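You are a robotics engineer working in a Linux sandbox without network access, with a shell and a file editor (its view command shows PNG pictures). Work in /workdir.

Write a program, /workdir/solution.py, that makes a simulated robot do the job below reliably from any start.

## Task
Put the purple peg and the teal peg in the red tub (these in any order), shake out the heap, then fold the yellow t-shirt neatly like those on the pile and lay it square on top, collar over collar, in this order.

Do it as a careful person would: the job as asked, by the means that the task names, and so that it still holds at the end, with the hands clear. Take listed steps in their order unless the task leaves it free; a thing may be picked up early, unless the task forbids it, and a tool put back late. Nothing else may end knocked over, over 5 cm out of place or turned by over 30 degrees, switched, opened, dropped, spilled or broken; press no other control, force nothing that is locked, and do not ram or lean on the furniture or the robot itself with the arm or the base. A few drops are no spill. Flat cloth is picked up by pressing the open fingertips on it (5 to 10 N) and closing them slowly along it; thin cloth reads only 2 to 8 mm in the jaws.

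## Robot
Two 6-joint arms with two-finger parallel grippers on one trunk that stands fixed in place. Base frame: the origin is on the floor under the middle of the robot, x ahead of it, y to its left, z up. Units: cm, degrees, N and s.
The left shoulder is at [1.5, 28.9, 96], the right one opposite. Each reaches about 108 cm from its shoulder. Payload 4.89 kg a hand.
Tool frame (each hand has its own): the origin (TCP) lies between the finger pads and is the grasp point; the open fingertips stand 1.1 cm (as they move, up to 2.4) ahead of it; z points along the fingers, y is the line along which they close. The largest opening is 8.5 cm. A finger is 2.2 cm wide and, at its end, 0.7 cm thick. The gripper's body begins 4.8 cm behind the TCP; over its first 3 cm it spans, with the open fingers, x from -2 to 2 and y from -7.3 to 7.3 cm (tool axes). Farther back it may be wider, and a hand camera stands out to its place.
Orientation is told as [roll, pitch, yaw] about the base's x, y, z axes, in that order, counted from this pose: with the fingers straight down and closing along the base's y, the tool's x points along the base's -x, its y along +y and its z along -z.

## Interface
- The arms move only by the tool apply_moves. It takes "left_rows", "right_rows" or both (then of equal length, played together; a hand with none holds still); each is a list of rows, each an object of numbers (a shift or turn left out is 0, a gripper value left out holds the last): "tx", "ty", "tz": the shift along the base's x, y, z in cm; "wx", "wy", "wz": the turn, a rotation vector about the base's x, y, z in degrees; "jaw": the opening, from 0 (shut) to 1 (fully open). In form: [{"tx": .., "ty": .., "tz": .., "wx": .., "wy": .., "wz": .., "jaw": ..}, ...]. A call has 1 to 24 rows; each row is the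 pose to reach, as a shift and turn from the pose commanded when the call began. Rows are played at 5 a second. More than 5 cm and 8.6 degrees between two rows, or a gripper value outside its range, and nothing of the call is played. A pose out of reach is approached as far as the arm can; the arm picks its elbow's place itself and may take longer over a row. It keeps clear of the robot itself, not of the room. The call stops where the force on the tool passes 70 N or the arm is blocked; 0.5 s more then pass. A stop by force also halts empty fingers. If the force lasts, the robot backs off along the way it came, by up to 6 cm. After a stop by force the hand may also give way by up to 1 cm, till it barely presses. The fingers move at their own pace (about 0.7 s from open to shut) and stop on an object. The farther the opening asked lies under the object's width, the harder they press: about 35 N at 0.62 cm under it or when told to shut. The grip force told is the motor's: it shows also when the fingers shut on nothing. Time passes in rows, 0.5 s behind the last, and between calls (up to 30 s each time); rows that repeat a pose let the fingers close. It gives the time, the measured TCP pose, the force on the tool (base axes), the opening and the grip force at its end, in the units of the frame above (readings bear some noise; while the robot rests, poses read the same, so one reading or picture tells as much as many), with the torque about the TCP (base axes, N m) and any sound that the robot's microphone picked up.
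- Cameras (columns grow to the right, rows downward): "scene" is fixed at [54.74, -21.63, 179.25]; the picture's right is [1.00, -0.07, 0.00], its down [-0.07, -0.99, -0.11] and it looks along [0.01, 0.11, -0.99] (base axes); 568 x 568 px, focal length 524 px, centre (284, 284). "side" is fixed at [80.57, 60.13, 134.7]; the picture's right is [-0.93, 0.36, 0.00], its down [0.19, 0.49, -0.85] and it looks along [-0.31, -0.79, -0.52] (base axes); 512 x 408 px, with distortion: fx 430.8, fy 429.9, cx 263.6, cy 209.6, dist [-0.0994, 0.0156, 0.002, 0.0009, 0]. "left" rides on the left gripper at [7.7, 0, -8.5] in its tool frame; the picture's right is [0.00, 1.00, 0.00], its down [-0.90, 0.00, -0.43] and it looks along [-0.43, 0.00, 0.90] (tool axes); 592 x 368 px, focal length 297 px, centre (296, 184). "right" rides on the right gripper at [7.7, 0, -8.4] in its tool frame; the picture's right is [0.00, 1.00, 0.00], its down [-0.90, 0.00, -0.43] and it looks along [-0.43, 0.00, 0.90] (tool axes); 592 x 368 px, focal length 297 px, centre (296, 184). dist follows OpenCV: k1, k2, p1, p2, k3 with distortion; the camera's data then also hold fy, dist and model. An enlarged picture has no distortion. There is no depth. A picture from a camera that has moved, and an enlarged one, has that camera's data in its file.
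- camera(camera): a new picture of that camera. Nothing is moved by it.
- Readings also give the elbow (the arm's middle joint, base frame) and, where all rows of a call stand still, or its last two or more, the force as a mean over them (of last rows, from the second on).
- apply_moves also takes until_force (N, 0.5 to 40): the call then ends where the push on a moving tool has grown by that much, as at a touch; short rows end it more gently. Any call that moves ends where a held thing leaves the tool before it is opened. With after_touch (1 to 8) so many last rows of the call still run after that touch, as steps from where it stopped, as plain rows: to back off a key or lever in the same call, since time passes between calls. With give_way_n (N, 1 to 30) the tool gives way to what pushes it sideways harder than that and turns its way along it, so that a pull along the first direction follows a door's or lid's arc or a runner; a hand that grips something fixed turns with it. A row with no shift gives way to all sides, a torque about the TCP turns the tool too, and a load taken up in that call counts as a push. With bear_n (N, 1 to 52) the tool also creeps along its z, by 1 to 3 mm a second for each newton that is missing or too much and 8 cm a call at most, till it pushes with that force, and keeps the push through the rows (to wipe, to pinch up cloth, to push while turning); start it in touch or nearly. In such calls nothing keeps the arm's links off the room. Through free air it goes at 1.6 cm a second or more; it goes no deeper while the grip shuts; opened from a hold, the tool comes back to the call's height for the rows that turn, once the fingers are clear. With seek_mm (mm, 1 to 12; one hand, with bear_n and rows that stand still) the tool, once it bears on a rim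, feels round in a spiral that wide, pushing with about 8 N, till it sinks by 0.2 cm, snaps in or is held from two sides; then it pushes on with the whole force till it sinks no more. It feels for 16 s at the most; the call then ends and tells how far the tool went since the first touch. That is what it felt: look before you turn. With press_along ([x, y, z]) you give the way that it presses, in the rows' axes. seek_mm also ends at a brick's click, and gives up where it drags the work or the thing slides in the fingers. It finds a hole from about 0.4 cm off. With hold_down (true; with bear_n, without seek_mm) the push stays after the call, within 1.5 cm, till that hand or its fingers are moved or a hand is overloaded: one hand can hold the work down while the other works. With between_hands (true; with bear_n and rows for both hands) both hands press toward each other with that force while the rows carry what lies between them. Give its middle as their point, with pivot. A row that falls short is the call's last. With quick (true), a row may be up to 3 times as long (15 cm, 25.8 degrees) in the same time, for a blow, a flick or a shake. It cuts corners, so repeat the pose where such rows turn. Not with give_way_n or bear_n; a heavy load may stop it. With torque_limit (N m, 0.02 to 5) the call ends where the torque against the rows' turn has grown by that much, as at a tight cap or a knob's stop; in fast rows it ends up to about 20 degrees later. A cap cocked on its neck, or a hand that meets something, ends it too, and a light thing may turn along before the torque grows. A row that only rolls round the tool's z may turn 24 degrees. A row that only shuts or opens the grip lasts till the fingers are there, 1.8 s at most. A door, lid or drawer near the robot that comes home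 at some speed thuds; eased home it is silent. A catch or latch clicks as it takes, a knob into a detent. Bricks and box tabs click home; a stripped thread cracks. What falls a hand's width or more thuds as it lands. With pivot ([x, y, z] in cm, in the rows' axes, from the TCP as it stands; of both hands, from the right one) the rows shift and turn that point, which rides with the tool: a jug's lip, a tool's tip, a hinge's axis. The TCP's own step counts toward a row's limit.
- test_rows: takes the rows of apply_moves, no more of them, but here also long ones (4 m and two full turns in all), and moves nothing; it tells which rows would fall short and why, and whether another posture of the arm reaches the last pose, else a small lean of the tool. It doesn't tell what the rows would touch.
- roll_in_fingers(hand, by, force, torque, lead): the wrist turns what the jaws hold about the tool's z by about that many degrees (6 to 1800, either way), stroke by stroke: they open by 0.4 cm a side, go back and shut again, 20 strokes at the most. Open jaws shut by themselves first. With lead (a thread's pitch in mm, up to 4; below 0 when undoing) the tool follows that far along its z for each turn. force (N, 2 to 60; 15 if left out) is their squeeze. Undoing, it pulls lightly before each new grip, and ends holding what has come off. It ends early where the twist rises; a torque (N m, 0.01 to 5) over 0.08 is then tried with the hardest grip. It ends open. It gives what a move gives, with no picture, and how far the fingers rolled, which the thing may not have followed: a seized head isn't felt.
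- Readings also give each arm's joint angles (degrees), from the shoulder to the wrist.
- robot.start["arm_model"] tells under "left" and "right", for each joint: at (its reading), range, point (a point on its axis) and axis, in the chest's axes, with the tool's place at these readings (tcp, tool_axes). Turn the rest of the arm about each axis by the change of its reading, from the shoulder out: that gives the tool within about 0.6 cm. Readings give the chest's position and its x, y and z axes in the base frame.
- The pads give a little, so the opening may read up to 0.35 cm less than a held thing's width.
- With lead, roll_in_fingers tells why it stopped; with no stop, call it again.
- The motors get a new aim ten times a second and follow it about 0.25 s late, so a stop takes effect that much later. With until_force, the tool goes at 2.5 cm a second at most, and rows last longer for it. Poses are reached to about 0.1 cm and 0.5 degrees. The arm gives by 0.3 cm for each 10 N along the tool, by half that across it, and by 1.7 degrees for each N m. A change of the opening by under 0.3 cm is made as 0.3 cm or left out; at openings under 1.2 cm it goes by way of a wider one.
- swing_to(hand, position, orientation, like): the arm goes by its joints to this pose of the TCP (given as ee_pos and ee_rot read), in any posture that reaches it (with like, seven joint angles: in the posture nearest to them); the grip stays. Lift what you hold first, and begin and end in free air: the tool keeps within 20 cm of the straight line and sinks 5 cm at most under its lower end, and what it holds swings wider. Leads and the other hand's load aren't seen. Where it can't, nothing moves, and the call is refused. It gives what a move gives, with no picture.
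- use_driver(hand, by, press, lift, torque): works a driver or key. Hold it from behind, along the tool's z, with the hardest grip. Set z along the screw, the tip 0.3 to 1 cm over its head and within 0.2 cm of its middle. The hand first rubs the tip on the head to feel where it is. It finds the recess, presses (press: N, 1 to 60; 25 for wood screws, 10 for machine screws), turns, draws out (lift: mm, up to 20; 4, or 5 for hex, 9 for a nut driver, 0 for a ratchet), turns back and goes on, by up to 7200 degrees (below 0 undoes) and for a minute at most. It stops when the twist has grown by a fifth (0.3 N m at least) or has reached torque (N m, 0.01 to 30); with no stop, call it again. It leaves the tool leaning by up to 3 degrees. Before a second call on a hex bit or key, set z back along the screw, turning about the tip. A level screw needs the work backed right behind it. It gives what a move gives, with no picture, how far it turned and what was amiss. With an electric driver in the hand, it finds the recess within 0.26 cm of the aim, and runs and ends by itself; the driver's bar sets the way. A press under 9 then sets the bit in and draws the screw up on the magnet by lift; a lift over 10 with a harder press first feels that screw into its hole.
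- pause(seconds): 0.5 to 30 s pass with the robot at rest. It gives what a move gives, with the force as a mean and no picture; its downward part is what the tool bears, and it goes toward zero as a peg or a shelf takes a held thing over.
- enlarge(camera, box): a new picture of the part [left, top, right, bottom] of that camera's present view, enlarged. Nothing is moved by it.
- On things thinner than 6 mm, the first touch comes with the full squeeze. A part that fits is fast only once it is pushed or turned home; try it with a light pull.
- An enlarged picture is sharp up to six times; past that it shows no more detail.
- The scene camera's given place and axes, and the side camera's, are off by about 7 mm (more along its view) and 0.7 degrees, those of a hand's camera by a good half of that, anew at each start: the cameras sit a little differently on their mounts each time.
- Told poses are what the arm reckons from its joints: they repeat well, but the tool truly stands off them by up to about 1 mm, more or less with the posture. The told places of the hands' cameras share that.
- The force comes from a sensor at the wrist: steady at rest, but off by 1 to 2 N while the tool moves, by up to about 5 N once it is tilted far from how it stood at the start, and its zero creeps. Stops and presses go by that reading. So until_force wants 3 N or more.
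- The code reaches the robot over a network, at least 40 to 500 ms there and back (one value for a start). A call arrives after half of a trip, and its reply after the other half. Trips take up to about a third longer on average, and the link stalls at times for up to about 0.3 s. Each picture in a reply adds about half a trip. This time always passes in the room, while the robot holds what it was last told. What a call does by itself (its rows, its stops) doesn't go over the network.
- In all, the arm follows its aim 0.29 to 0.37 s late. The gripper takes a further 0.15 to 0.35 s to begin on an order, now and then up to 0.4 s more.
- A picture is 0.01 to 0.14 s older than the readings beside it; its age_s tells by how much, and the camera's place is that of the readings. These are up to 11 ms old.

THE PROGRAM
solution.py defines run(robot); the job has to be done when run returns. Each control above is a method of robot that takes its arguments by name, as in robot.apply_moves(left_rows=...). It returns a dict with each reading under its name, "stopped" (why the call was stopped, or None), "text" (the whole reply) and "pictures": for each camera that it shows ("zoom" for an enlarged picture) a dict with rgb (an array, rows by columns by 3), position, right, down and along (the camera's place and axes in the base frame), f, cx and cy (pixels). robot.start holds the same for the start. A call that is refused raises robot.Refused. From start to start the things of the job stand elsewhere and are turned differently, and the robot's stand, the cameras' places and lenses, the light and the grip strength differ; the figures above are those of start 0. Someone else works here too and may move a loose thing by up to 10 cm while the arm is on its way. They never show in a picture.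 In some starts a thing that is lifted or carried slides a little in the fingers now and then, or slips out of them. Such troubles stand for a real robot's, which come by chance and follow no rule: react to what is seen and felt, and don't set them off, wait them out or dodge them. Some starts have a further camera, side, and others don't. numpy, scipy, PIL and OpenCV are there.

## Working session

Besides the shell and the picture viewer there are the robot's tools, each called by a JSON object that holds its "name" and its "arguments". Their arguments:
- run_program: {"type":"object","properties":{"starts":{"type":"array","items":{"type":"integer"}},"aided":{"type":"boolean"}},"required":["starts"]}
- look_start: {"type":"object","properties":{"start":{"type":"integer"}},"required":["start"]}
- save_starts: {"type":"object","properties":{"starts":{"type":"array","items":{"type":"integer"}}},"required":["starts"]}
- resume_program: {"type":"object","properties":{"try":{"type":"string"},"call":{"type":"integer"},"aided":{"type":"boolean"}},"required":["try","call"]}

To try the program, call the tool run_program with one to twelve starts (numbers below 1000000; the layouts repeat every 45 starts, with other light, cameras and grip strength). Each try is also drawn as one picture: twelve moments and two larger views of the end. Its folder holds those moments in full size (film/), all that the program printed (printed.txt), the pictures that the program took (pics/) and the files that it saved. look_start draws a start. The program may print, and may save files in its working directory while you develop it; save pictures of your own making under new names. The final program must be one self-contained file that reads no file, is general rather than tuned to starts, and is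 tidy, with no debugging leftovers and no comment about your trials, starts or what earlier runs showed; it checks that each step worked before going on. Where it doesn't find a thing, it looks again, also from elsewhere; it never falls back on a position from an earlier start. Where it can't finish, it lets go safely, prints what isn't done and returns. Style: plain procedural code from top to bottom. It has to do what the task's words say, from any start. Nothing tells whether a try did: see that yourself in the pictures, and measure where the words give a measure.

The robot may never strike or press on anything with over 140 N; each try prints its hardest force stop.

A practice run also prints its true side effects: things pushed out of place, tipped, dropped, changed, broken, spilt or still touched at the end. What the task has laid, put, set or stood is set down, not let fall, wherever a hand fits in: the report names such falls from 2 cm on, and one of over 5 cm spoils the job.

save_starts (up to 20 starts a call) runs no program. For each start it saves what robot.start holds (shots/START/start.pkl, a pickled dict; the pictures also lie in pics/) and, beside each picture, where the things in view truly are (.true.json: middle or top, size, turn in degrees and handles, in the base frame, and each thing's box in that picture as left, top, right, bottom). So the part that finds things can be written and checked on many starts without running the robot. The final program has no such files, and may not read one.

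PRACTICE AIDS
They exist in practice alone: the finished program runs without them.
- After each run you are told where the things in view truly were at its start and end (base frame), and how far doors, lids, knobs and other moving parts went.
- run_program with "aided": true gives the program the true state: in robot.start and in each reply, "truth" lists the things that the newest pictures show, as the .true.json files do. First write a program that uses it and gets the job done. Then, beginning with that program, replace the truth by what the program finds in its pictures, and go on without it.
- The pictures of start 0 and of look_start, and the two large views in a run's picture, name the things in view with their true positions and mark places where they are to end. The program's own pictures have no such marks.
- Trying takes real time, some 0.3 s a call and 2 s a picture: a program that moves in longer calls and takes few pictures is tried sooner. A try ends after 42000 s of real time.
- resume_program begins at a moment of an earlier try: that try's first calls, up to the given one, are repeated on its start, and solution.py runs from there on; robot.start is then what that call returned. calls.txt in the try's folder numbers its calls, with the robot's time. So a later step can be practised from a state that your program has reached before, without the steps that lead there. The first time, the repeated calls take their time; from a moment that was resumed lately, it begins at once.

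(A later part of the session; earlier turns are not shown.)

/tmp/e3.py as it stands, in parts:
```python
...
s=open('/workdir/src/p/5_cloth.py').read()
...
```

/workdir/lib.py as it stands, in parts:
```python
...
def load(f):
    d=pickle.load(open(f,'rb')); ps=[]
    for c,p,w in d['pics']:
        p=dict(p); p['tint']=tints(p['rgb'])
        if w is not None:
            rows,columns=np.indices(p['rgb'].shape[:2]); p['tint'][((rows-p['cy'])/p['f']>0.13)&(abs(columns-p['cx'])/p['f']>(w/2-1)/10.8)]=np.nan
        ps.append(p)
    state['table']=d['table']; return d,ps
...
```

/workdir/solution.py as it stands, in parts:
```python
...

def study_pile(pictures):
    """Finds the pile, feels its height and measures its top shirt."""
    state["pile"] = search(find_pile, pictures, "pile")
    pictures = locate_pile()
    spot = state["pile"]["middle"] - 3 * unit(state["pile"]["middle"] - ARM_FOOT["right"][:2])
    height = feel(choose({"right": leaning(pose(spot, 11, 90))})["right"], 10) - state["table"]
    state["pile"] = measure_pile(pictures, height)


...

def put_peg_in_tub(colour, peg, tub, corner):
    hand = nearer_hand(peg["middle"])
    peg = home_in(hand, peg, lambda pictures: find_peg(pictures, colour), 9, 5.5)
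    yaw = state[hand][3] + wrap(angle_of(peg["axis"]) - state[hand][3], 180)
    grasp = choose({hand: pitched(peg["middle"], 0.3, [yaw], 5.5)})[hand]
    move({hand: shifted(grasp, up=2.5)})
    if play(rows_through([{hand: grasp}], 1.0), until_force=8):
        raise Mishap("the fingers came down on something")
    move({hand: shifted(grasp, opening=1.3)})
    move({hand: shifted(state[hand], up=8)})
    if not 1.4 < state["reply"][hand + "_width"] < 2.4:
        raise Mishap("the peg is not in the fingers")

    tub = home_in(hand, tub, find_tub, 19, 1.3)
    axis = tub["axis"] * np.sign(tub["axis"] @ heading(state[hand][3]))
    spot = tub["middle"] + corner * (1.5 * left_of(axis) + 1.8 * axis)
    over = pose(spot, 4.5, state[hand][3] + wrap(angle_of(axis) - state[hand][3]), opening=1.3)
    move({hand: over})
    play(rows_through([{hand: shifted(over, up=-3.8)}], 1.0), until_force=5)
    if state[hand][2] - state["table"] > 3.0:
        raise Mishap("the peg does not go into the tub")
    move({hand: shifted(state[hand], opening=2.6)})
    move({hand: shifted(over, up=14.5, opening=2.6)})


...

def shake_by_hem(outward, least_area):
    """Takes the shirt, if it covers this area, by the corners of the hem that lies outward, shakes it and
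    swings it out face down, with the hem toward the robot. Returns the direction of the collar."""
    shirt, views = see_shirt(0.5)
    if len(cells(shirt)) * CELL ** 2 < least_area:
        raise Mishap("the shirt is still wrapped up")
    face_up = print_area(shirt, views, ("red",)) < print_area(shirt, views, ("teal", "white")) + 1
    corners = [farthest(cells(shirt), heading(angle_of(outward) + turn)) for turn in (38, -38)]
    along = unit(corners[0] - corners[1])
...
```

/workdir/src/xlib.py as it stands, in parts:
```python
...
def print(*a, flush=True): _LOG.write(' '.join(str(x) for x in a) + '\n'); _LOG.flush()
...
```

```bash
cd /workdir && tail -32 runs/023_start38/calls.txt | cut -c1-260; ls runs/023_start38/pics | tail -20; echo; cat runs/023_start36/calls.txt | cut -c1-200 | sed -n 20,70p
```

```text
81 179.4 s apply_moves
82 182.8 s apply_moves
83 183.0 s camera
84 183.4 s camera
85 187.2 s apply_moves
86 189.1 s apply_moves
87 196.2 s apply_moves
88 200.2 s apply_moves
89 201.8 s apply_moves
90 203.6 s apply_moves
91 207.8 s apply_moves
92 208.0 s camera
93 208.4 s camera
94 212.2 s apply_moves
95 214.0 s apply_moves
96 215.7 s apply_moves
97 218.6 s apply_moves
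98 218.9 s camera
99 219.3 s camera
100 223.1 s apply_moves
101 225.0 s apply_moves
102 226.7 s apply_moves
103 229.6 s apply_moves
104 229.9 s camera
105 230.5 s camera
106 234.4 s apply_moves
107 236.2 s apply_moves
108 238.0 s apply_moves
109 240.9 s apply_moves
110 241.2 s camera
111 241.6 s camera
112 243.0 s apply_moves
109_left.json
109_left.png
110_right.json
110_right.png
120_left.json
120_left.png
121_right.json
121_right.png
126_left.json
126_left.png
128_right.json
128_right.png
133_left.json
133_left.png
134_right.json
134_right.png
140_left.json
140_left.png
141_right.json
141_right.png

20 28.4 s camera
21 30.1 s apply_moves
22 32.4 s apply_moves
23 33.7 s apply_moves
24 35.5 s apply_moves
25 39.3 s apply_moves
26 39.4 s camera
27 40.7 s apply_moves
28 42.5 s apply_moves
29 45.0 s apply_moves
30 46.1 s apply_moves
31 50.0 s apply_moves
32 50.0 s camera
33 52.0 s apply_moves
34 52.1 s camera
35 53.3 s apply_moves
36 57.9 s apply_moves
37 61.9 s apply_moves
38 63.5 s apply_moves
39 64.9 s apply_moves
40 68.7 s apply_moves
41 68.7 s camera
42 68.9 s camera
43 72.1 s apply_moves
44 72.2 s camera
45 72.4 s camera
46 75.0 s apply_moves
47 75.1 s camera
48 75.3 s camera
49 78.4 s apply_moves
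50 78.5 s camera
51 78.6 s camera
52 82.5 s apply_moves
53 82.6 s camera
54 82.8 s camera
55 86.6 s apply_moves
56 86.8 s camera
57 89.1 s apply_moves
58 89.2 s camera
59 90.2 s apply_moves
60 93.7 s apply_moves
61 93.8 s camera
62 94.0 s camera
63 97.1 s apply_moves
64 97.2 s camera
65 97.4 s camera
66 100.1 s apply_moves
67 100.2 s camera
68 100.3 s camera
69 103.4 s apply_moves
70 103.5 s camera
```

```bash
cd /workdir && cat lib.py | head -80; cat mock.py | head -150; cat build.sh; cat score.py
```

```text
import os,glob,pickle,numpy as np,cv2
os.makedirs('/tmp/mk/y_start0',exist_ok=True); os.chdir('/tmp/mk/y_start0'); exec(open('/workdir/solution.py').read()); os.chdir('/workdir')
note=lambda *a:None
def load(f):
    d=pickle.load(open(f,'rb')); ps=[]
    for c,p,w in d['pics']:
        p=dict(p); p['tint']=tints(p['rgb'])
        if w is not None:
            rows,columns=np.indices(p['rgb'].shape[:2]); p['tint'][((rows-p['cy'])/p['f']>0.13)&(abs(columns-p['cx'])/p['f']>(w/2-1)/10.8)]=np.nan
        ps.append(p)
    state['table']=d['table']; return d,ps
def last(run,n,tag): return sorted(glob.glob(f'/workdir/runs/{run}_start{n}/*_{tag}.pkl'))[-1]
def setup(run,n): d,ps=load(last(run,n,'survey')); map_table(ps); return d,ps
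import pickle,sys,os,json,numpy as np,cv2,time
from scipy.spatial.transform import Rotation as Rot
src=open('/workdir/solution.py').read()
D=np.diag([-1.,1,-1]); HN=('left','right')
def hd(a): return np.array([np.cos(np.radians(a)),np.sin(np.radians(a))])
def lf(v): return np.array([-v[1],v[0]])
def rect(c,yaw,a,b): e=hd(yaw);f=lf(e); return np.array([c+e*a/2*i+f*b/2*j for i,j in((1,1),(-1,1),(-1,-1),(1,-1))])
def layout(no):
    tr={}
    for c in ('scene','left','right','side'):
        for t in json.load(open(f'/workdir/shots/{no}/pics/000_{c}.true.json'))['things']: tr[t['name']]=t
    return {**pickle.load(open('/workdir/layouts.pkl','rb'))[no],**tr}
class Refused(Exception): pass
class R:
    Refused=Refused
    def __init__(s,no,g):
        s.g=g; s.start=pickle.load(open(f'/workdir/shots/{no}/start.pkl','rb')); tr=layout(no); s.no=no
        s.H=H=np.array(tr['yellow t-shirt']['centre'][:2]); get=lambda k,d:(np.array(tr[k]['centre'][:2]),tr[k]['yaw']) if k in tr else d
        s.o={'tub':get('red tub',0),'purple':get('purple peg',0),'teal':get('teal peg',0),'basket':get('small washing basket',(H+[-8,32],-135)),'pile':get('folded blue t-shirt',(H+[22.5,-38.5],-42))}
        s.p={h:(np.array(s.start[h+'_ee_pos']),Rot.from_euler('xyz',s.start[h+'_ee_rot'],degrees=True).as_matrix()@D) for h in HN}
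        s.w={h:8.5 for h in HN}; s.held={h:None for h in HN}; s.t=0; s.stage=0; s.sg=1 if tr['yellow t-shirt']['neck'][0]>H[0] else -1; s.worst=0
        s.shirt=[(H+s.sg*np.array([[11.5,-5],[10.5,3.5],[4,4],[0,9],[-8,4],[-12,2],[-9,-3],[-3,-7]]),0,0.6,(205,175,70)),(rect(H,0,9,8),0,9,(205,175,70))]
    def rep(s,stopped=None):
        r={'clock':round(s.t,1),'text':'','stopped':stopped,'pictures':{}}
        for h in HN:
            r[h+'_ee_pos']=s.p[h][0].tolist(); r[h+'_ee_rot']=Rot.from_matrix(s.p[h][1]@D).as_euler('xyz',degrees=True).tolist(); r[h+'_width']=s.w[h]; r[h+'_contact_force']=[0,0,0]; r[h+'_finger_force']=0
        return r
    def tip(s,h): return s.p[h][0]+2.4*s.p[h][1][:,2]
    def released(s):
        Y=(205,175,70); a,b=s.tip('left')[:2],s.tip('right')[:2]; m=(a+b)/2; l=(a-b)/np.linalg.norm(a-b); ax=-lf(l); s.stage+=1
        if s.stage==3 and s.g.get('FORCE_REDO') and not hasattr(s,'redone'): s.stage=1; s.redone=1; s.sg=-1
        P=lambda pts,o,ax:np.array([o+p*ax+q*lf(ax) for p,q in pts])
        if s.stage==1:
            s.shirt=[(P([(-1,20),(4,19),(23,14.5),(23,-14.5),(4,-19),(-1,-20)],m,ax),0,.6,Y)]
            s.shirt+=[(P([(1,2),(4,2),(4,-2),(1,-2)],m,ax),.6,.6,(225,85,55))] if s.sg>0 else [(P([(1,8),(4,8),(4,-8),(1,-8)],m,ax),.6,.6,(225,220,210))]
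        else:
            if s.stage==2: s.fr=(m-2.7*ax,ax)
            half=lambda f:[(0,6.6),(40,8.6),(41,6),(39,0)] if f else [(0,15.5),(25,15.5),(23,18.5),(31,22.5),(38.5,15.5),(41,6),(39,0)]
            if s.stage<6: s.shirt=[(P(half(s.stage>3)+[(p,-q) for p,q in half(s.stage>4)[::-1]],*s.fr),0,.6,Y)]

            if s.stage==2 and os.environ.get('STRAY') and not hasattr(s,'stray'):
                s.stray=1; s.stage=1; a=float(os.environ['STRAY']); e=np.array([np.cos(np.radians(a))*ax+np.sin(np.radians(a))*lf(ax)])[0]
                s.shirt=[(P([(16,15.5),(-5,15.5),(-12,21),(-17,5),(-17,-5),(-12,-21),(-5,-15.5),(16,-15.5)],m+16*ax,e),0,.6,Y)]
            if s.stage==6: s.shirt=[(P([(-17,7.6),(4,8.8),(4,-8.8),(-17,-7.6)],m,ax),0,2,Y)]
            if s.stage==7: s.shirt=[(P([(-3,8.3),(19,9.3),(19,-9.3),(-3,-8.3)],m,-ax),0,2,Y),(P([(-1,7),(2,7),(2,-7),(-1,-7)],m,-ax),2,2,(225,220,210))]
            if s.stage>=8:
                c,y=s.o['pile']; k=s.stage-8
                s.shirt=[(P([(-11.5,9.5),(12,9.5),(12,-9.5),(-11.5,-9.5)],c+(2*hd(y+90)+1.5*hd(y))*(k==0),hd(y+90+12*(k==0))),4.2,6.3,Y)]
    def apply_moves(s,until_force=None,quick=False,**k):
        n=None; base=dict(s.p); stopped=None; k={h:k[h+'_rows'] for h in HN if h+'_rows' in k}; ns={len(v) for v in k.values()}
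        assert len(ns)==1 and 1<=min(ns)<=24,ns
        for i in range(min(ns)):
            rel=False; s.t+=.2
            for h,rows in k.items():
                w=rows[i]; p=base[h][0]+[w['tx'],w['ty'],w['tz']]; Rr=Rot.from_rotvec(np.radians([w['wx'],w['wy'],w['wz']])).as_matrix()@base[h][1]
                q=3 if quick else 1
                assert np.linalg.norm(p-s.p[h][0])<=5*q and np.degrees(Rot.from_matrix(Rr@s.p[h][1].T).magnitude())<=8.6*q,'step'
                s.p[h]=(p,Rr); t=s.tip(h)
                fl=78.2 if np.linalg.norm(t[:2]-s.o['pile'][0])<9 else 74
                if until_force and until_force<20 and t[2]<fl: s.p[h]=(p+[0,0,fl-t[2]],Rr); stopped='touch'
                if s.held[h] in s.o: s.o[s.held[h]]=(t[:2],np.degrees(np.arctan2(-Rr[1,0],-Rr[0,0])))
                if 'jaw' in w:
                    assert 0<=w['jaw']<=1; j=w['jaw']*8.5
                    if j<1.4 and not s.held[h] and t[2]<80.5:
                        for c in ('purple','teal'):
                            if np.linalg.norm(t[:2]-s.o[c][0])<1.5: s.held[h]=c
                        if j<.1 and not s.held[h] and np.linalg.norm(s.o['tub'][0]-s.o['teal'][0])<6 and t[2]<(80.5 if s.stage>=8 else 76): s.held[h]='cloth'
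                    if j>2 and s.held[h]: rel|=s.held[h]=='cloth'; s.held[h]=None
                    s.w[h]=j if not s.held[h] else .4 if s.held[h]=='cloth' else 1.64
            if until_force==3 and np.linalg.norm(s.tip('left')-s.tip('right'))>(28 if s.stage==1 else 41): stopped='taut'
            if rel and not getattr(s,'slipped',0)==1: s.released()
            elif rel: s.slipped=2
            if os.environ.get('SLIP')==str(s.stage) and not hasattr(s,'slipped') and s.held['right']=='cloth' and s.tip('right')[2]>float(os.environ.get('Z',80)):
                s.held['right']=None; s.w['right']=0; s.slipped=1 if s.held['left'] else 2; stopped='the held thing left the tool'
            s.check()
            if stopped: break
        s.t+=.7
        return s.rep(stopped)
    def check(s):
        g=s.g; st=g['state']
        if 'table' not in st: return
        old=st['reply']; st['reply']=s.rep(); sh=[g['arm_balls'](h,g['measured_pose'](h,st[h][3])[None]) for h in HN]; o=g['overlap'](sh[0][0],sh[1][0])[0]
        if max(o,sh[0][1][0],sh[1][1][0])>0.9: s.bad.append((round(s.t,1),[f for f in (sys._getframe(i).f_code.co_name for i in (3,4,5)) if f not in('play','move')][0],s.stage,round(o,1),round(sh[0][1][0],1),round(sh[1][1][0],1)))
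        st['reply']=old
    def camera(s,camera):
        p=dict(s.start['pictures'][camera])
        if camera in HN:
            t,Rr=s.p[camera]; p.update(position=t+Rr@[7.7,0,-8.5],right=Rr@[0,1,0],down=Rr@[-.903,0,-.43],along=Rr@[-.43,0,.903])
            im=np.full((368,592,3),(120,117,110),'u1')
            def draw(poly,z0,z1,col):
                poly=np.vstack([np.linspace(a,b,40) for a,b in zip(poly,np.roll(poly,-1,0))]); out=[]
                for z in np.linspace(z0,z1,max(1,int((z1-z0)*2))):
                    d=np.c_[poly,np.full(len(poly),74+z)]-p['position']; w=d@p['along']; ok=w>2
                    if ok.sum()>2: cv2.fillPoly(im,[np.rint(np.c_[p['cx']+p['f']*(d@p['right'])/w,p['cy']+p['f']*(d@p['down'])/w][ok]*8).astype('i4')],col,cv2.LINE_AA,3)
            c=s.H+[-49,7]; u=hd(-45);v=hd(45)
            draw(np.array([c,c+u*160,c+u*160+v*72,c+v*72]),0,0,(200,170,125))
            draw(rect(*s.o['basket'],28,19),0,8.5,(225,222,210)); draw(rect(*s.o['tub'],15,9),0,3,(175,65,50))
            draw(rect(*s.o['pile'],18.9,22.9),0,2.1,(50,85,55)); draw(rect(*s.o['pile'],18.9,22.9),2.1,4.2,(85,130,190))
            c,y=s.o['pile']; draw(np.array([c+a*hd(y+90)+b*hd(y) for a,b in [(9,5),(6,0),(9,-5),(6.8,0)]]),4.2,4.2,(60,95,150))
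            for k,col in (('purple',(140,85,185)),('teal',(55,165,150))):
                if k not in s.held.values(): draw(rect(*s.o[k],8.4,1.8),0,1.6,col)
            if 'cloth' not in s.held.values():
                for l in s.shirt: draw(*l)
            elif s.stage==7:
                y=np.degrees(np.arctan2(-s.p['right'][1][1,0],-s.p['right'][1][0,0])); draw(s.tip('right')[:2]+np.array([[-3,-2.8],[19,-3],[19,15.5],[-3,14]])@np.array([hd(y+90),hd(y+180)]),0,2,(205,175,70))
            p['rgb']=im
        r=s.rep(); r['pictures']={camera:p}; s.t+=.3; return r
    def enlarge(s,camera,box): assert box[0]<box[2] and box[1]<box[3],box; r=s.camera(camera); r['pictures']={'zoom':r['pictures'][camera]}; return r
    def pause(s,seconds): s.t+=seconds; return s.rep()
if __name__=='__main__':
  for no in map(int,sys.argv[1:]):
    d=f'/tmp/mk/x_start{no}'; os.makedirs(d,exist_ok=True); os.chdir(d); os.system('rm -f *'); g={}; exec(compile(src,'solution.py','exec'),g)
    g.update(eval(os.environ.get('V','{}'))); r=R(no%45,g); r.bad=[]; t0=time.process_time(); g['run'](r)
    bad={}
    for b in [b for b in r.bad if 'peg' not in b[1]]: k=b[1:3]; bad[k]=np.maximum(bad.get(k,0),b[3:]).round(1)
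    print('start',no,'sim',round(r.t),'cpu',round(time.process_time()-t0,1),'stage',r.stage,{k:v.tolist() for k,v in bad.items()})
#!/bin/bash
# build.sh dev [variants.py] | final
cd /workdir
if [ "$1" = final ]; then cat src/p/*.py | grep -v '#dev$' > solution.py
else (cat src/p/*.py src/dev.py; if [ -n "$2" ]; then cat "$2"; else echo 'VARIANTS = {}'; fi) > solution.py; fi
python3 -c "import ast;ast.parse(open('/workdir/solution.py').read())"; wc -l solution.py
"""score.py run [starts]: the laid shirt in the frame of the true pile"""
import sys,re
exec(open('/workdir/lib.py').read())
from ortho import sheet
def frame_view(p,c,ax,z,s=11,hw=16,hl=17):
    v,u=np.indices((2*hl*s,2*hw*s)); W=c+((hl-v/s)[...,None]*ax+(hw-u/s)[...,None]*left_of(ax))
    r=np.dstack([W,np.full(u.shape,z)])-p['position']; d=r@p['along']
    return cv2.remap(p['rgb'],(p['cx']+p['f']*(r@p['right'])/d).astype('f4'),(p['cy']+p['f']*(r@p['down'])/d).astype('f4'),cv2.INTER_CUBIC)
ims=[]
for run in sys.argv[1].split(','):
  for dname in sorted(glob.glob(f'/workdir/runs/{run}_start*'),key=lambda s:int(s.split('start')[-1])):
    n=dname.split('start')[-1]
    if len(sys.argv)>2 and n not in sys.argv[2].split(','): continue
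    fs=sorted(glob.glob(dname+'/*_laid.pkl'))
    if not fs: print(n,'-'); continue
    setup(run,n)
    for f in (fs[:1] if run=='012' else fs):
        d,ps=load(f); pile=d['pile']; b=(d['truth'] or {}).get('folded blue t-shirt')
        first=pickle.load(open(sorted(glob.glob(dname+'/*_pile.pkl'))[-1],'rb'))['truth']; b=(first or {}).get('folded blue t-shirt')
        c,ax=(np.array(b['centre'][:2]),heading(b['yaw']+90)) if b else (pile['middle'],pile['axis'])
        m=find_folded(ps,pile["height"]+1.0); P=(cells(m)-c)@axes_of(ax).T
        lo,hi=P.min(0)-.12,P.max(0)+.12; plo,phi=np.percentile(P,2,0),np.percentile(P,98,0); r=rectangle(P)
        t=(d['truth'] or {}).get('yellow t-shirt'); nk=axes_of(ax)@(np.array(t['neck'][:2])-c) if t else np.zeros(2)
        e=[-lo[0]-11.45,hi[0]-11.45,hi[1]-9.45,-lo[1]-9.45]
        txt='%.1fx%.1f f%+.1f c%+.1f l%+.1f r%+.1f fill%.2f'%(hi[1]-lo[1],hi[0]-lo[0],*e,len(P)*CELL**2/np.prod(hi-lo))
        print(run,n.ljust(4),txt,'own %.1fx%.1f a%+.0f fill %.2f'%(r['width'],r['length'],wrap(angle_of(r['axis']),90),len(P)*CELL**2/(r['width']+.25)/(r['length']+.25)),'out %.1f'%max((plo-lo).max(),(hi-phi).max()),'neck',nk.round(1),t and (round(t['neck'][2]-78.2,1),round(t['top_z']-78.2,1)),'seen pile off',(axes_of(ax)@(pile['middle']-c)).round(1),round(wrap(angle_of(pile['axis'])-angle_of(ax)),1))
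        s=9; im=frame_view(ps[-1] if 'last' in sys.argv else ps[0],c,ax,d['table']+pile['height']+1.0,s).copy(); px=lambda q:(int((16-q[1])*s),int((17-q[0])*s))
        cv2.rectangle(im,px((11.45,9.45)),px((-11.45,-9.45)),(0,0,0),1)
        if t:
            for q in t['own_corners']+[t['neck']]: cv2.circle(im,px(axes_of(ax)@(np.array(q[:2])-c)),2,(255,0,255),1)
        cv2.putText(im,run+'/'+n,(3,12),0,.42,(200,0,200)); cv2.putText(im,txt,(1,im.shape[0]-4),0,.37,(0,0,0)); ims.append(im)
sheet(ims,6 if len(ims)>12 else 4)
```

```bash
cd /workdir && ls runs/023_start38 runs/023_start38/film; ls runs/023_start38/pics | grep png | tr '\n' ' '; echo; cat runs/023_start38/pics/120_left.json; echo; grep -n camera runs/023_start38/calls.txt | tr '\n' ';'; cat ortho.py | head -30; cat src/dev.py
```

```text
runs/023_start38:
calls.txt
film
film.png
pics
printed.txt
solution.py

runs/023_start38/film:
00_0s.png
01_18s.png
02_36s.png
03_52s.png
04_72s.png
05_94s.png
06_106s.png
07_128s.png
08_153s.png
09_183s.png
10_219s.png
11_243s.png
000_left.png 000_right.png 000_scene.png 000_side.png 002_left.png 003_right.png 010_right.png 018_right.png 026_right.png 033_right.png 041_left.png 043_right.png 045_right.png 048_right.png 050_right.png 053_right.png 060_left.png 061_right.png 063_left.png 064_right.png 080_left.png 081_right.png 097_left.png 098_right.png 109_left.png 110_right.png 120_left.png 121_right.png 126_left.png 128_right.png 133_left.png 134_right.png 140_left.png 141_right.png 
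{"position": [55.36, 5.28, 132.17], "right": [0.5462, 0.8376, -0.0022], "down": [0.6935, -0.4508, 0.562], "along": [0.4697, -0.3085, -0.8271], "f": 296.8, "cx": 296.0, "cy": 184.0, "age_s": 0.045}
2:2 2.5 s camera;3:3 2.9 s camera;8:8 14.8 s camera;14:14 24.6 s camera;20:20 36.1 s camera;26:26 46.4 s camera;32:32 57.2 s camera;33:33 57.7 s camera;35:35 61.6 s camera;37:37 65.1 s camera;39:39 68.8 s camera;41:41 72.3 s camera;46:46 85.7 s camera;47:47 86.1 s camera;49:49 89.0 s camera;50:50 89.3 s camera;61:61 120.0 s camera;62:62 120.4 s camera;74:74 159.1 s camera;75:75 159.5 s camera;83:83 183.0 s camera;84:84 183.4 s camera;92:92 208.0 s camera;93:93 208.4 s camera;98:98 218.9 s camera;99:99 219.3 s camera;104:104 229.9 s camera;105:105 230.5 s camera;110:110 241.2 s camera;111:111 241.6 s camera;import pickle,sys,cv2,numpy as np
def project(p,P):
    d=P-p['position']; z=d@p['along']
    return p['cx']+p['f']*(d@p['right'])/z, p['cy']+p['f']*(d@p['down'])/z, z
def ortho(p,x0,x1,y0,y1,s,z=74.3):
    xs=np.arange(x0,x1,1/s); ys=np.arange(y1,y0,-1/s)
    X,Y=np.meshgrid(xs,ys); u,v,w=project(p,np.dstack([X,Y,np.full_like(X,z)]))
    u[w<=0]=-9
    return cv2.remap(np.ascontiguousarray(p['rgb']),u.astype('f4'),v.astype('f4'),cv2.INTER_CUBIC)
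def view(f,cam,s=8,half=30,z=74.3,c=None):
    d=pickle.load(open(f,'rb')); t=[t for t in (d['truth'] or []) if t['name']=='yellow t-shirt']
    if c is None: c=np.round(t[0]['centre'][:2])
    x0,y1=c[0]-half,c[1]+half
    im=ortho(d['pics'][cam],x0,c[0]+half,c[1]-half,y1,s,z).copy()
    for x in range(int(np.ceil(x0/10)*10),int(c[0]+half),10):
        cv2.line(im,(int((x-x0)*s),0),(int((x-x0)*s),8),(0,0,255),1); cv2.putText(im,str(x),(int((x-x0)*s)-8,20),0,.35,(0,0,255))
        for y in range(int(np.floor(y1/10)*10),int(c[1]-half),-10):
            cv2.circle(im,(int((x-x0)*s),int((y1-y)*s)),1,(0,0,255),-1); cv2.putText(im,str(y),(0,int((y1-y)*s)+4),0,.35,(0,0,255))
    if t:
        for q in list(t[0]['own_corners'])+[t[0]['neck']]: cv2.circle(im,(int((q[0]-x0)*s),int((y1-q[1])*s)),3,(255,0,255),1)
    cv2.putText(im,f.replace('runs/','')+' '+cam,(3,im.shape[0]-5),0,.4,(255,0,255))
    return im
def sheet(ims,cols,out='/workdir/pics/m.png'):
    h=max(i.shape[0] for i in ims); w=max(i.shape[1] for i in ims)
    W=np.zeros((h*((len(ims)+cols-1)//cols),w*min(cols,len(ims)),3),'u1')
    for k,i in enumerate(ims): W[k//cols*h:k//cols*h+i.shape[0],k%cols*w:k%cols*w+i.shape[1]]=i
    cv2.imwrite(out,W[:,:,::-1])
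if __name__=='__main__':
    sheet([view(*a.split(':'),s=float(sys.argv[2])) for a in sys.argv[3:]],int(sys.argv[1]))


# ---- development hooks
import os, time, pickle, sys
_LOG = open('log.txt', 'a'); _D = {'pics': [], 'n': 0, 't0': time.time(), 'truth': None}
np.set_printoptions(precision=1, suppress=True, linewidth=250)
def _fmt(x):
    if isinstance(x, dict): return '{' + ' '.join('%s:%s' % (k, _fmt(v)) for k, v in x.items() if k != 'cells') + '}'
    if isinstance(x, (list, tuple)): return '[' + ' '.join(_fmt(v) for v in x) + ']'
    if isinstance(x, (float, np.floating)): return '%.4g' % x
    if isinstance(x, np.ndarray) and x.shape == (2,) and abs(np.linalg.norm(x) - 1) < 1e-3: return '<%.1f>' % angle_of(x)
    return str(x)
def note(*a): _LOG.write(' '.join(_fmt(x) for x in a) + '\n'); _LOG.flush()
def _caller():
    f = sys._getframe(2); names = []
    while f and len(names) < 2:
        if f.f_code.co_name not in ('play', 'move', 'choose', 'with_leans', '<listcomp>', '<dictcomp>'): names.append(f.f_code.co_name)
        f = f.f_back
    return '<'.join(names)
def brief(r, n, options):
    extra = [l for l in r['text'].split('\n') if l and not l.startswith(('clock', 'left_', 'right_', 'chest')) and 'joints allow' not in l]
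    note('  .', _caller(), 'n%d' % n, options or '', 'clk', r['clock'], 'real %.0f' % (time.time() - _D['t0']),
         *['| %s F%s w%.2f' % (measured_pose(h, state[h][3])[:6], np.array(r[h + '_contact_force']), r[h + '_width']) for h in HANDS], r['stopped'] or '', extra or '')
def tight(options, balls, strains, best):
    o = overlap(*[balls[h][best[h]][None] for h in HANDS])[0]; s = [strains[h][best[h]] for h in HANDS]
    if o > 0.3 or max(s) > 0.3: note('  TIGHT', _caller(), 'overlap', o, 'strain', s, *[options[h][0][best[h]] for h in HANDS])
class _Spy:
    def __init__(s, robot): s.r = robot; s.Refused = robot.Refused
    def __getattr__(s, k): return getattr(s.r, k)
    def camera(s, camera):
        r = s.r.camera(camera=camera)
        if r.get('truth'): _D['truth'] = {**(_D['truth'] or {}), **{t['name']: t for t in r['truth']}}
        return r
def keep(cam, picture): _D['pics'] = _D['pics'][-3:] + [(cam, dict(picture), state['reply'].get(cam + '_width'))]
def snap(tag, mask=None, n=2):
    _D['n'] += 1; t = (_D['truth'] or {}).get('yellow t-shirt')
    if t and tag not in ('peg', 'tub', 'pegs', 'pile'): note('TRUTH', tag, {k: v for k, v in t.items() if k not in ('name', 'box', 'corners')})
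    pickle.dump({'pics': _D['pics'][-n:], 'truth': _D['truth'], 'mask': None if mask is None else np.packbits(mask), 'table': state['table'],
                 'hands': {h: state[h] for h in HANDS}, 'pile': {k: v for k, v in state.get('pile', {}).items() if k != 'cells'}}, open('%02d_%s.pkl' % (_D['n'], tag), 'wb'))
def _shots(tag, cams):
    _D['truth'] = {k: v for k, v in (_D['truth'] or {}).items() if k != 'yellow t-shirt'}
    for c in cams: keep(c, state['robot'].camera(camera=c)['pictures'][c])
    snap(tag, n=len(cams))
def hand_shots(tag, hands):
    if tag in SHOTS: _shots(tag + 'H', list(hands))
def fixed_shots(tag):
    if tag in SHOTS: _shots(tag + 'F', [c for c in ('side', 'scene') if c in state['robot'].start['pictures']][:2])
SHOTS = ('trouble',)
def start_number(): return int(os.getcwd().split('start')[-1].split('_')[0])
def variant():
    state['robot'] = _Spy(state['robot'])
    v = VARIANTS.get(start_number(), {}); globals().update(v); note('variant', v)
_find_site = find_site
def find_site(footprint, reached, angles, wish):
    o, a = _find_site(footprint, reached, angles, wish); _D['n'] += 1
    im = np.dstack([np.clip(state['room'] * 20 + 128, 0, 255).astype('u1')] * 3); im[state['room'] < 0, 2] = 0
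    for h, d in state["obstacles"][-1:]: im[abs(d) < 0.3] = (255, 0, 255)
    for p in o + np.array(footprint) @ np.array([a, left_of(a)]): cv2.circle(im, tuple(int(v) for v in ((p - MAP_CORNER) / CELL)[::-1]), 2, (0, 0, 255), -1)
    cv2.imwrite('%02d_site.png' % _D['n'], np.rot90(im)); return o, a
FORCE_REDO = 0
FORCE_AGAIN = 0
FORCE_WRAP = 0
MAX_CLOCK = 440
FORCE_DROP = 0
_brief = brief
def brief(r, n, options):
    global MAX_CLOCK
    _brief(r, n, options)
    if r['clock'] > MAX_CLOCK: MAX_CLOCK = 1e9; raise GiveUp('dev clock')
_hang = hang_and_shake
def hang_and_shake(*a):
    global FORCE_DROP
    y = _hang(*a)
    if FORCE_DROP:
        FORCE_DROP -= 1; move({'right': shifted(state['right'], opening=4.0)}); raise Mishap('forced drop')
    return y
```

```bash
cd /workdir && cat > replay.py <<'EOF'
"""replay.py RUN START: runs the dev build on the recorded pictures with an ideal arm; writes /tmp/rp/RUN_startN/log.txt and snaps"""
import sys,os,glob,json,numpy as np,cv2,re
from scipy.spatial.transform import Rotation as Rot
D=np.diag([-1.,1,-1]); HN=('left','right')
class Refused(Exception): pass
class End(Exception): pass
def pic(f):
    j=json.load(open(f[:-4]+'.json')); p={k:(np.array(v) if isinstance(v,list) else v) for k,v in j.items()}; p['rgb']=np.ascontiguousarray(cv2.imread(f)[:,:,::-1]); return p
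class R:
    Refused=Refused
    def __init__(s,d,g):
        s.g=g; fs=sorted(glob.glob(d+'/pics/*.png')); s.pics=[f for f in fs if not os.path.basename(f).startswith('000')]
        s.calls=[l.split() for l in open(d+'/calls.txt') if l[0].isdigit()]; s.n=0; s.p={}; s.w={h:8.5 for h in HN}; s.t=0
        ps={os.path.basename(f)[4:-4]:pic(f) for f in fs if os.path.basename(f).startswith('000')}
        for h in HN:
            p=ps[h]; Rr=np.column_stack([-.903*p['down']-.43*p['along'],p['right'],-.43*p['down']+.903*p['along']]); Rr=Rot.from_matrix(Rr).as_matrix()
            s.p[h]=(p['position']-Rr@[7.7,0,-8.45],Rr)
        s.start=s.rep(); s.start['pictures']=ps
    def rep(s,stopped=None):
        r={'clock':round(s.t,1),'text':'','stopped':stopped,'pictures':{}}
        for h in HN:
            r[h+'_ee_pos']=s.p[h][0].tolist(); r[h+'_ee_rot']=Rot.from_matrix(s.p[h][1]@D).as_euler('xyz',degrees=True).tolist(); r[h+'_width']=s.w[h]; r[h+'_contact_force']=[0,0,0]; r[h+'_finger_force']=0
        return r
    def tip(s,h): return s.p[h][0]+2.4*s.p[h][1][:,2]
    def names(s):
        f=sys._getframe(); o=[]
        while f: o.append(f.f_code.co_name); f=f.f_back
        return o
    def apply_moves(s,until_force=None,quick=False,**k):
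        base=dict(s.p); stopped=None; k={h:k[h+'_rows'] for h in HN if h+'_rows' in k}; nm=s.names(); s.n+=1
        if s.n<=len(s.calls): s.t=float(s.calls[s.n-1][1])
        for i in range(len(next(iter(k.values())))):
            for h,rows in k.items():
                w=rows[i]; p=base[h][0]+[w['tx'],w['ty'],w['tz']]; Rr=Rot.from_rotvec(np.radians([w['wx'],w['wy'],w['wz']])).as_matrix()@base[h][1]
                s.p[h]=(p,Rr); t=s.tip(h); fl=78.2 if 'study_pile' in nm else 74
                if 'feel' in nm and until_force and t[2]<fl: s.p[h]=(p+[0,0,fl-t[2]],Rr); stopped='touch'
                if 'jaw' in w: j=w['jaw']*8.5; s.w[h]=j if j>1.35 else 1.64 if 'put_peg_in_tub' in nm else .4
            if until_force==3 and np.linalg.norm(s.tip('left')-s.tip('right'))>(29.5 if 'shake_by_hem' in nm else 41): stopped='taut'
            if stopped: break
        if s.n in s.stops: stopped='forced stop'
        s.g['note']('   call',s.n)
        return s.rep(stopped)
    def camera(s,camera):
        if not s.pics: raise End()
        k=[i for i,f in enumerate(s.pics) if f.endswith(camera+'.png')][0]; f=s.pics.pop(k); p=pic(f); t,Rr=s.p[camera]
        n=[int(c[0]) for c in s.calls if c[3]=='camera'][s.k]; s.k+=1
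        s.g['note']('   camera',os.path.basename(f),'call',s.n+1,'was',n,'off',round(float(np.linalg.norm(t+Rr@[7.7,0,-8.45]-p['position'])),1),'skipped',k); s.n=n
        r=s.rep(); r['pictures']={camera:p}; return r
def replay(run,no,stops=(),src=None,hook=None):
    d=f'/tmp/rp/{run}_start{no}'; os.makedirs(d,exist_ok=True); os.chdir(d); os.system('rm -f *'); g={}
    exec(compile(src or ''.join(open(f).read() for f in sorted(glob.glob('/workdir/src/p/*.py'))+['/workdir/src/dev.py'])+'\nVARIANTS={}\nSHOTS=()\nMAX_CLOCK=1e9','solution.py','exec'),g)
    r=R(f'/workdir/runs/{run}_start{no}',g); r.k=0; r.stops=stops
    if hook: hook(g,r)
    try: g['run'](r)
    except End: print('pictures used up')
    os.chdir('/workdir'); return g,r
if __name__=='__main__': replay(sys.argv[1],sys.argv[2],[int(a) for a in sys.argv[3:]])
EOF
python3 replay.py 023 38 95 101 107; grep -v "   call" /tmp/rp/023_start38/log.txt | cut -c1-250 | tail -62
```

```text
Not done: fold the t-shirt, lay it square on the pile (the hem would not fold up).
  . brief<release n3  clk 153.5 real 8 | [ 58.7   9.6  80.3 -90.   30.   -0. ] F[0 0 0] w3.50 | [ 58.7 -19.6  80.3 -90.   25.   -0. ] F[0 0 0] w3.50  
  . brief<travel n18  clk 158.9 real 8 | [ 63.1   4.7 122.4 -33.    7.5  -4.9] F[0 0 0] w8.50 | [ 63.1 -14.7 122.4  33.    7.5   4.9] F[0 0 0] w8.50  
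   camera 097_left.png call 74 was 74 off 0.2 skipped 0
   camera 098_right.png call 75 was 75 off 0.1 skipped 0
frame {origin:[57.6 -4.9] axis:<-2.0> width:31.1 length:42.01 middle:[78.6 -5.6] area:1361}
widths [30.8 31.  31.3 31.  31.  31.3 31. ]
side left {left:[89.4 16.9] right:[60.5 10.4]} [57.8  2.6] <91.9>
  . brief<travel n13  clk 163.3 real 8 | [89.5 16.3 76.2  1.9 -0.   0. ] F[0 0 0] w4.20 | [60.7  9.8 76.3  1.9  8.   0.3] F[0 0 0] w4.20  
  . brief<pinch n3 {until_force:28} clk 165.1 real 8 | [89.5 16.3 73.8  1.9 -0.   0. ] F[0 0 0] w4.20 | [60.7  9.8 73.9  1.9  8.   0.3] F[0 0 0] w4.20  
  . brief<pinch n5  clk 172.2 real 8 | [89.5 14.9 74.   1.9 -0.   0. ] F[0 0 0] w0.40 | [60.7  8.3 74.2  1.9  8.   0.3] F[0 0 0] w0.40  
  . brief<carry_over n14  clk 176 real 8 | [90.2 -6.4 75.8  1.9 14.6 -3. ] F[0 0 0] w0.40 | [61.1 -2.7 75.6  1.9 -0.4 12. ] F[0 0 0] w0.40  
  . brief<release n1  clk 177.7 real 8 | [90.2 -6.4 75.8  1.9 14.6 -3. ] F[0 0 0] w3.00 | [61.1 -2.7 75.6  1.9 -0.4 12. ] F[0 0 0] w3.00  
  . brief<release n4  clk 179.4 real 8 | [ 90.3 -10.3  80.8   1.9  19.6  -8. ] F[0 0 0] w3.00 | [61.2 -6.6 80.6  1.9 -0.4 12. ] F[0 0 0] w3.00  
  . brief<travel n13  clk 182.8 real 8 | [ 63.6   4.3 122.4 -33.    7.5  -4.9] F[0 0 0] w8.50 | [ 63.6 -15.1 122.4  33.    7.5   4.9] F[0 0 0] w8.50  
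   camera 109_left.png call 83 was 83 off 0.2 skipped 0
   camera 110_right.png call 84 was 84 off 0.1 skipped 0
side left {} [57.8  2.6] <91.9>
excess 0 0.4661
side right {left:[ 59.5 -19.9] right:[ 89.3 -26.9]} [ 57.4 -11.3] <-92.2>
  . brief<travel n13  clk 187.2 real 8 | [ 59.5 -19.3  76.2  -2.2   0.    0. ] F[0 0 0] w4.20 | [ 89.3 -26.3  76.2  -2.2   0.    0. ] F[0 0 0] w4.20  
  . brief<pinch n3 {until_force:28} clk 189.1 real 8 | [ 59.5 -19.3  73.8  -2.2   0.    0. ] F[0 0 0] w4.20 | [ 89.3 -26.3  73.8  -2.2   0.    0. ] F[0 0 0] w4.20  
  . brief<pinch n5  clk 196.2 real 8 | [ 59.6 -17.8  74.   -2.2   0.    0. ] F[0 0 0] w0.40 | [ 89.4 -24.8  74.   -2.2   0.    0. ] F[0 0 0] w0.40  
  . brief<carry_over n14  clk 200.2 real 8 | [ 60.1  -5.5  75.6  -2.2  -0.5 -12. ] F[0 0 0] w0.40 | [90.3 -1.6 76.3 -2.2  9.5 -7. ] F[0 0 0] w0.40  
  . brief<release n1  clk 201.8 real 8 | [ 60.1  -5.5  75.6  -2.2  -0.5 -12. ] F[0 0 0] w3.00 | [90.3 -1.6 76.3 -2.2  9.5 -7. ] F[0 0 0] w3.00  
  . brief<release n4  clk 203.6 real 8 | [ 60.2  -1.6  80.6  -2.2  -0.5 -12. ] F[0 0 0] w3.00 | [90.4  2.2 81.3 -2.2 14.5 -2. ] F[0 0 0] w3.00  
  . brief<travel n16  clk 207.8 real 9 | [ 63.1   0.3 122.4 -33.    7.5  -4.9] F[0 0 0] w8.50 | [ 63.1 -19.1 122.4  33.    7.5   4.9] F[0 0 0] w8.50  
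   camera 120_left.png call 92 was 92 off 0.2 skipped 0
   camera 121_right.png call 93 was 93 off 0.1 skipped 0
side right {} [ 57.4 -11.3] <-92.2>
excess 0 0.5984
strip {origin:[56.3 -4.8] axis:<-0.7> width:15.04 length:43.01 middle:[77.8 -5. ] area:684}
  . brief<travel n13  clk 212.2 real 9 | [  56.7   -0.5   76.6 -110.7   -7.1  -18.7] F[0 0 0] w4.20 | [56.8 -9.8 76.2 89.3 -0.   0. ] F[0 0 0] w4.20  
  . brief<pinch n3 {until_force:28} clk 214 real 9 | [  56.7   -0.5   74.2 -110.7   -7.1  -18.7] F[0 0 0] w4.20 | [56.8 -9.8 73.8 89.3 -0.   0. ] F[0 0 0] w4.20 forced stop 
MISSED the fingers came down on something
  . brief<let_go n4  clk 215.7 real 9 | [  56.7   -0.5   89.  -110.7   -7.1  -18.7] F[0 0 0] w4.20 | [56.8 -9.8 89.  89.3 -0.   0. ] F[0 0 0] w4.20  
  . brief<travel n10  clk 218.6 real 9 | [ 63.6   4.7 122.4 -33.    7.5  -4.9] F[0 0 0] w8.50 | [ 63.6 -14.7 122.4  33.    7.5   4.9] F[0 0 0] w8.50  
   camera 126_left.png call 98 was 98 off 0.2 skipped 0
   camera 128_right.png call 99 was 99 off 0.1 skipped 0
strip {origin:[56.2 -4.8] axis:<-0.5> width:15.05 length:43.01 middle:[77.7 -5. ] area:686.4}
  . brief<travel n13  clk 223.1 real 9 | [  56.7   -0.2   76.6 -110.5   -7.   -18.7] F[0 0 0] w4.20 | [56.6 -9.9 76.2 89.5 -0.   0. ] F[0 0 0] w4.20  
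  . brief<pinch n3 {until_force:28} clk 225 real 9 | [  56.7   -0.2   74.2 -110.5   -7.   -18.7] F[0 0 0] w4.20 | [56.6 -9.9 73.8 89.5 -0.   0. ] F[0 0 0] w4.20 forced stop 
MISSED the fingers came down on something
  . brief<let_go n4  clk 226.7 real 9 | [  56.7   -0.2   89.  -110.5   -7.   -18.7] F[0 0 0] w4.20 | [56.6 -9.9 89.  89.5 -0.   0. ] F[0 0 0] w4.20  
  . brief<travel n10  clk 229.6 real 9 | [ 63.5   4.7 122.4 -33.    7.5  -4.9] F[0 0 0] w8.50 | [ 63.5 -14.7 122.4  33.    7.5   4.9] F[0 0 0] w8.50  
   camera 133_left.png call 104 was 104 off 0.2 skipped 0
   camera 134_right.png call 105 was 105 off 0.1 skipped 0
strip {origin:[56.2 -4.8] axis:<-0.5> width:15.03 length:43.06 middle:[77.7 -5. ] area:687.3}
  . brief<travel n13  clk 234.4 real 10 | [  56.7   -0.2   76.6 -110.5   -7.   -18.7] F[0 0 0] w4.20 | [56.6 -9.9 76.2 89.5  0.  -0. ] F[0 0 0] w4.20  
  . brief<pinch n3 {until_force:28} clk 236.2 real 10 | [  56.7   -0.2   74.2 -110.5   -7.   -18.7] F[0 0 0] w4.20 | [56.6 -9.9 73.8 89.5  0.  -0. ] F[0 0 0] w4.20 forced stop 
MISSED the fingers came down on something
  . brief<let_go n4  clk 238 real 10 | [  56.7   -0.2   89.  -110.5   -7.   -18.7] F[0 0 0] w4.20 | [56.6 -9.9 89.  89.5  0.  -0. ] F[0 0 0] w4.20  
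  . brief<travel n10  clk 240.9 real 10 | [ 63.5   4.6 122.4 -33.    7.5  -4.9] F[0 0 0] w8.50 | [ 63.5 -14.7 122.4  33.    7.5   4.9] F[0 0 0] w8.50  
   camera 140_left.png call 110 was 110 off 0.1 skipped 0
   camera 141_right.png call 111 was 111 off 0 skipped 0
TROUBLE the hem would not fold up Traceback (most recent call last):
  File "solution.py", line 1512, in run
  File "solution.py", line 1235, in fold_hem_up
    [("left", (3, -6.5), 91), ("right", (3, 6.5), 88), ("right", (length - 4, 6.5), 88)],
    ^^^^^^^^^^^^^^^^
Mishap: the hem would not fold up

  . brief<let_go n1  clk 243 real 10 | [ 63.5   4.6 122.4 -33.    7.5  -4.9] F[0 0 0] w8.50 | [ 63.5 -14.7 122.4  33.    7.5   4.9] F[0 0 0] w8.50  
```

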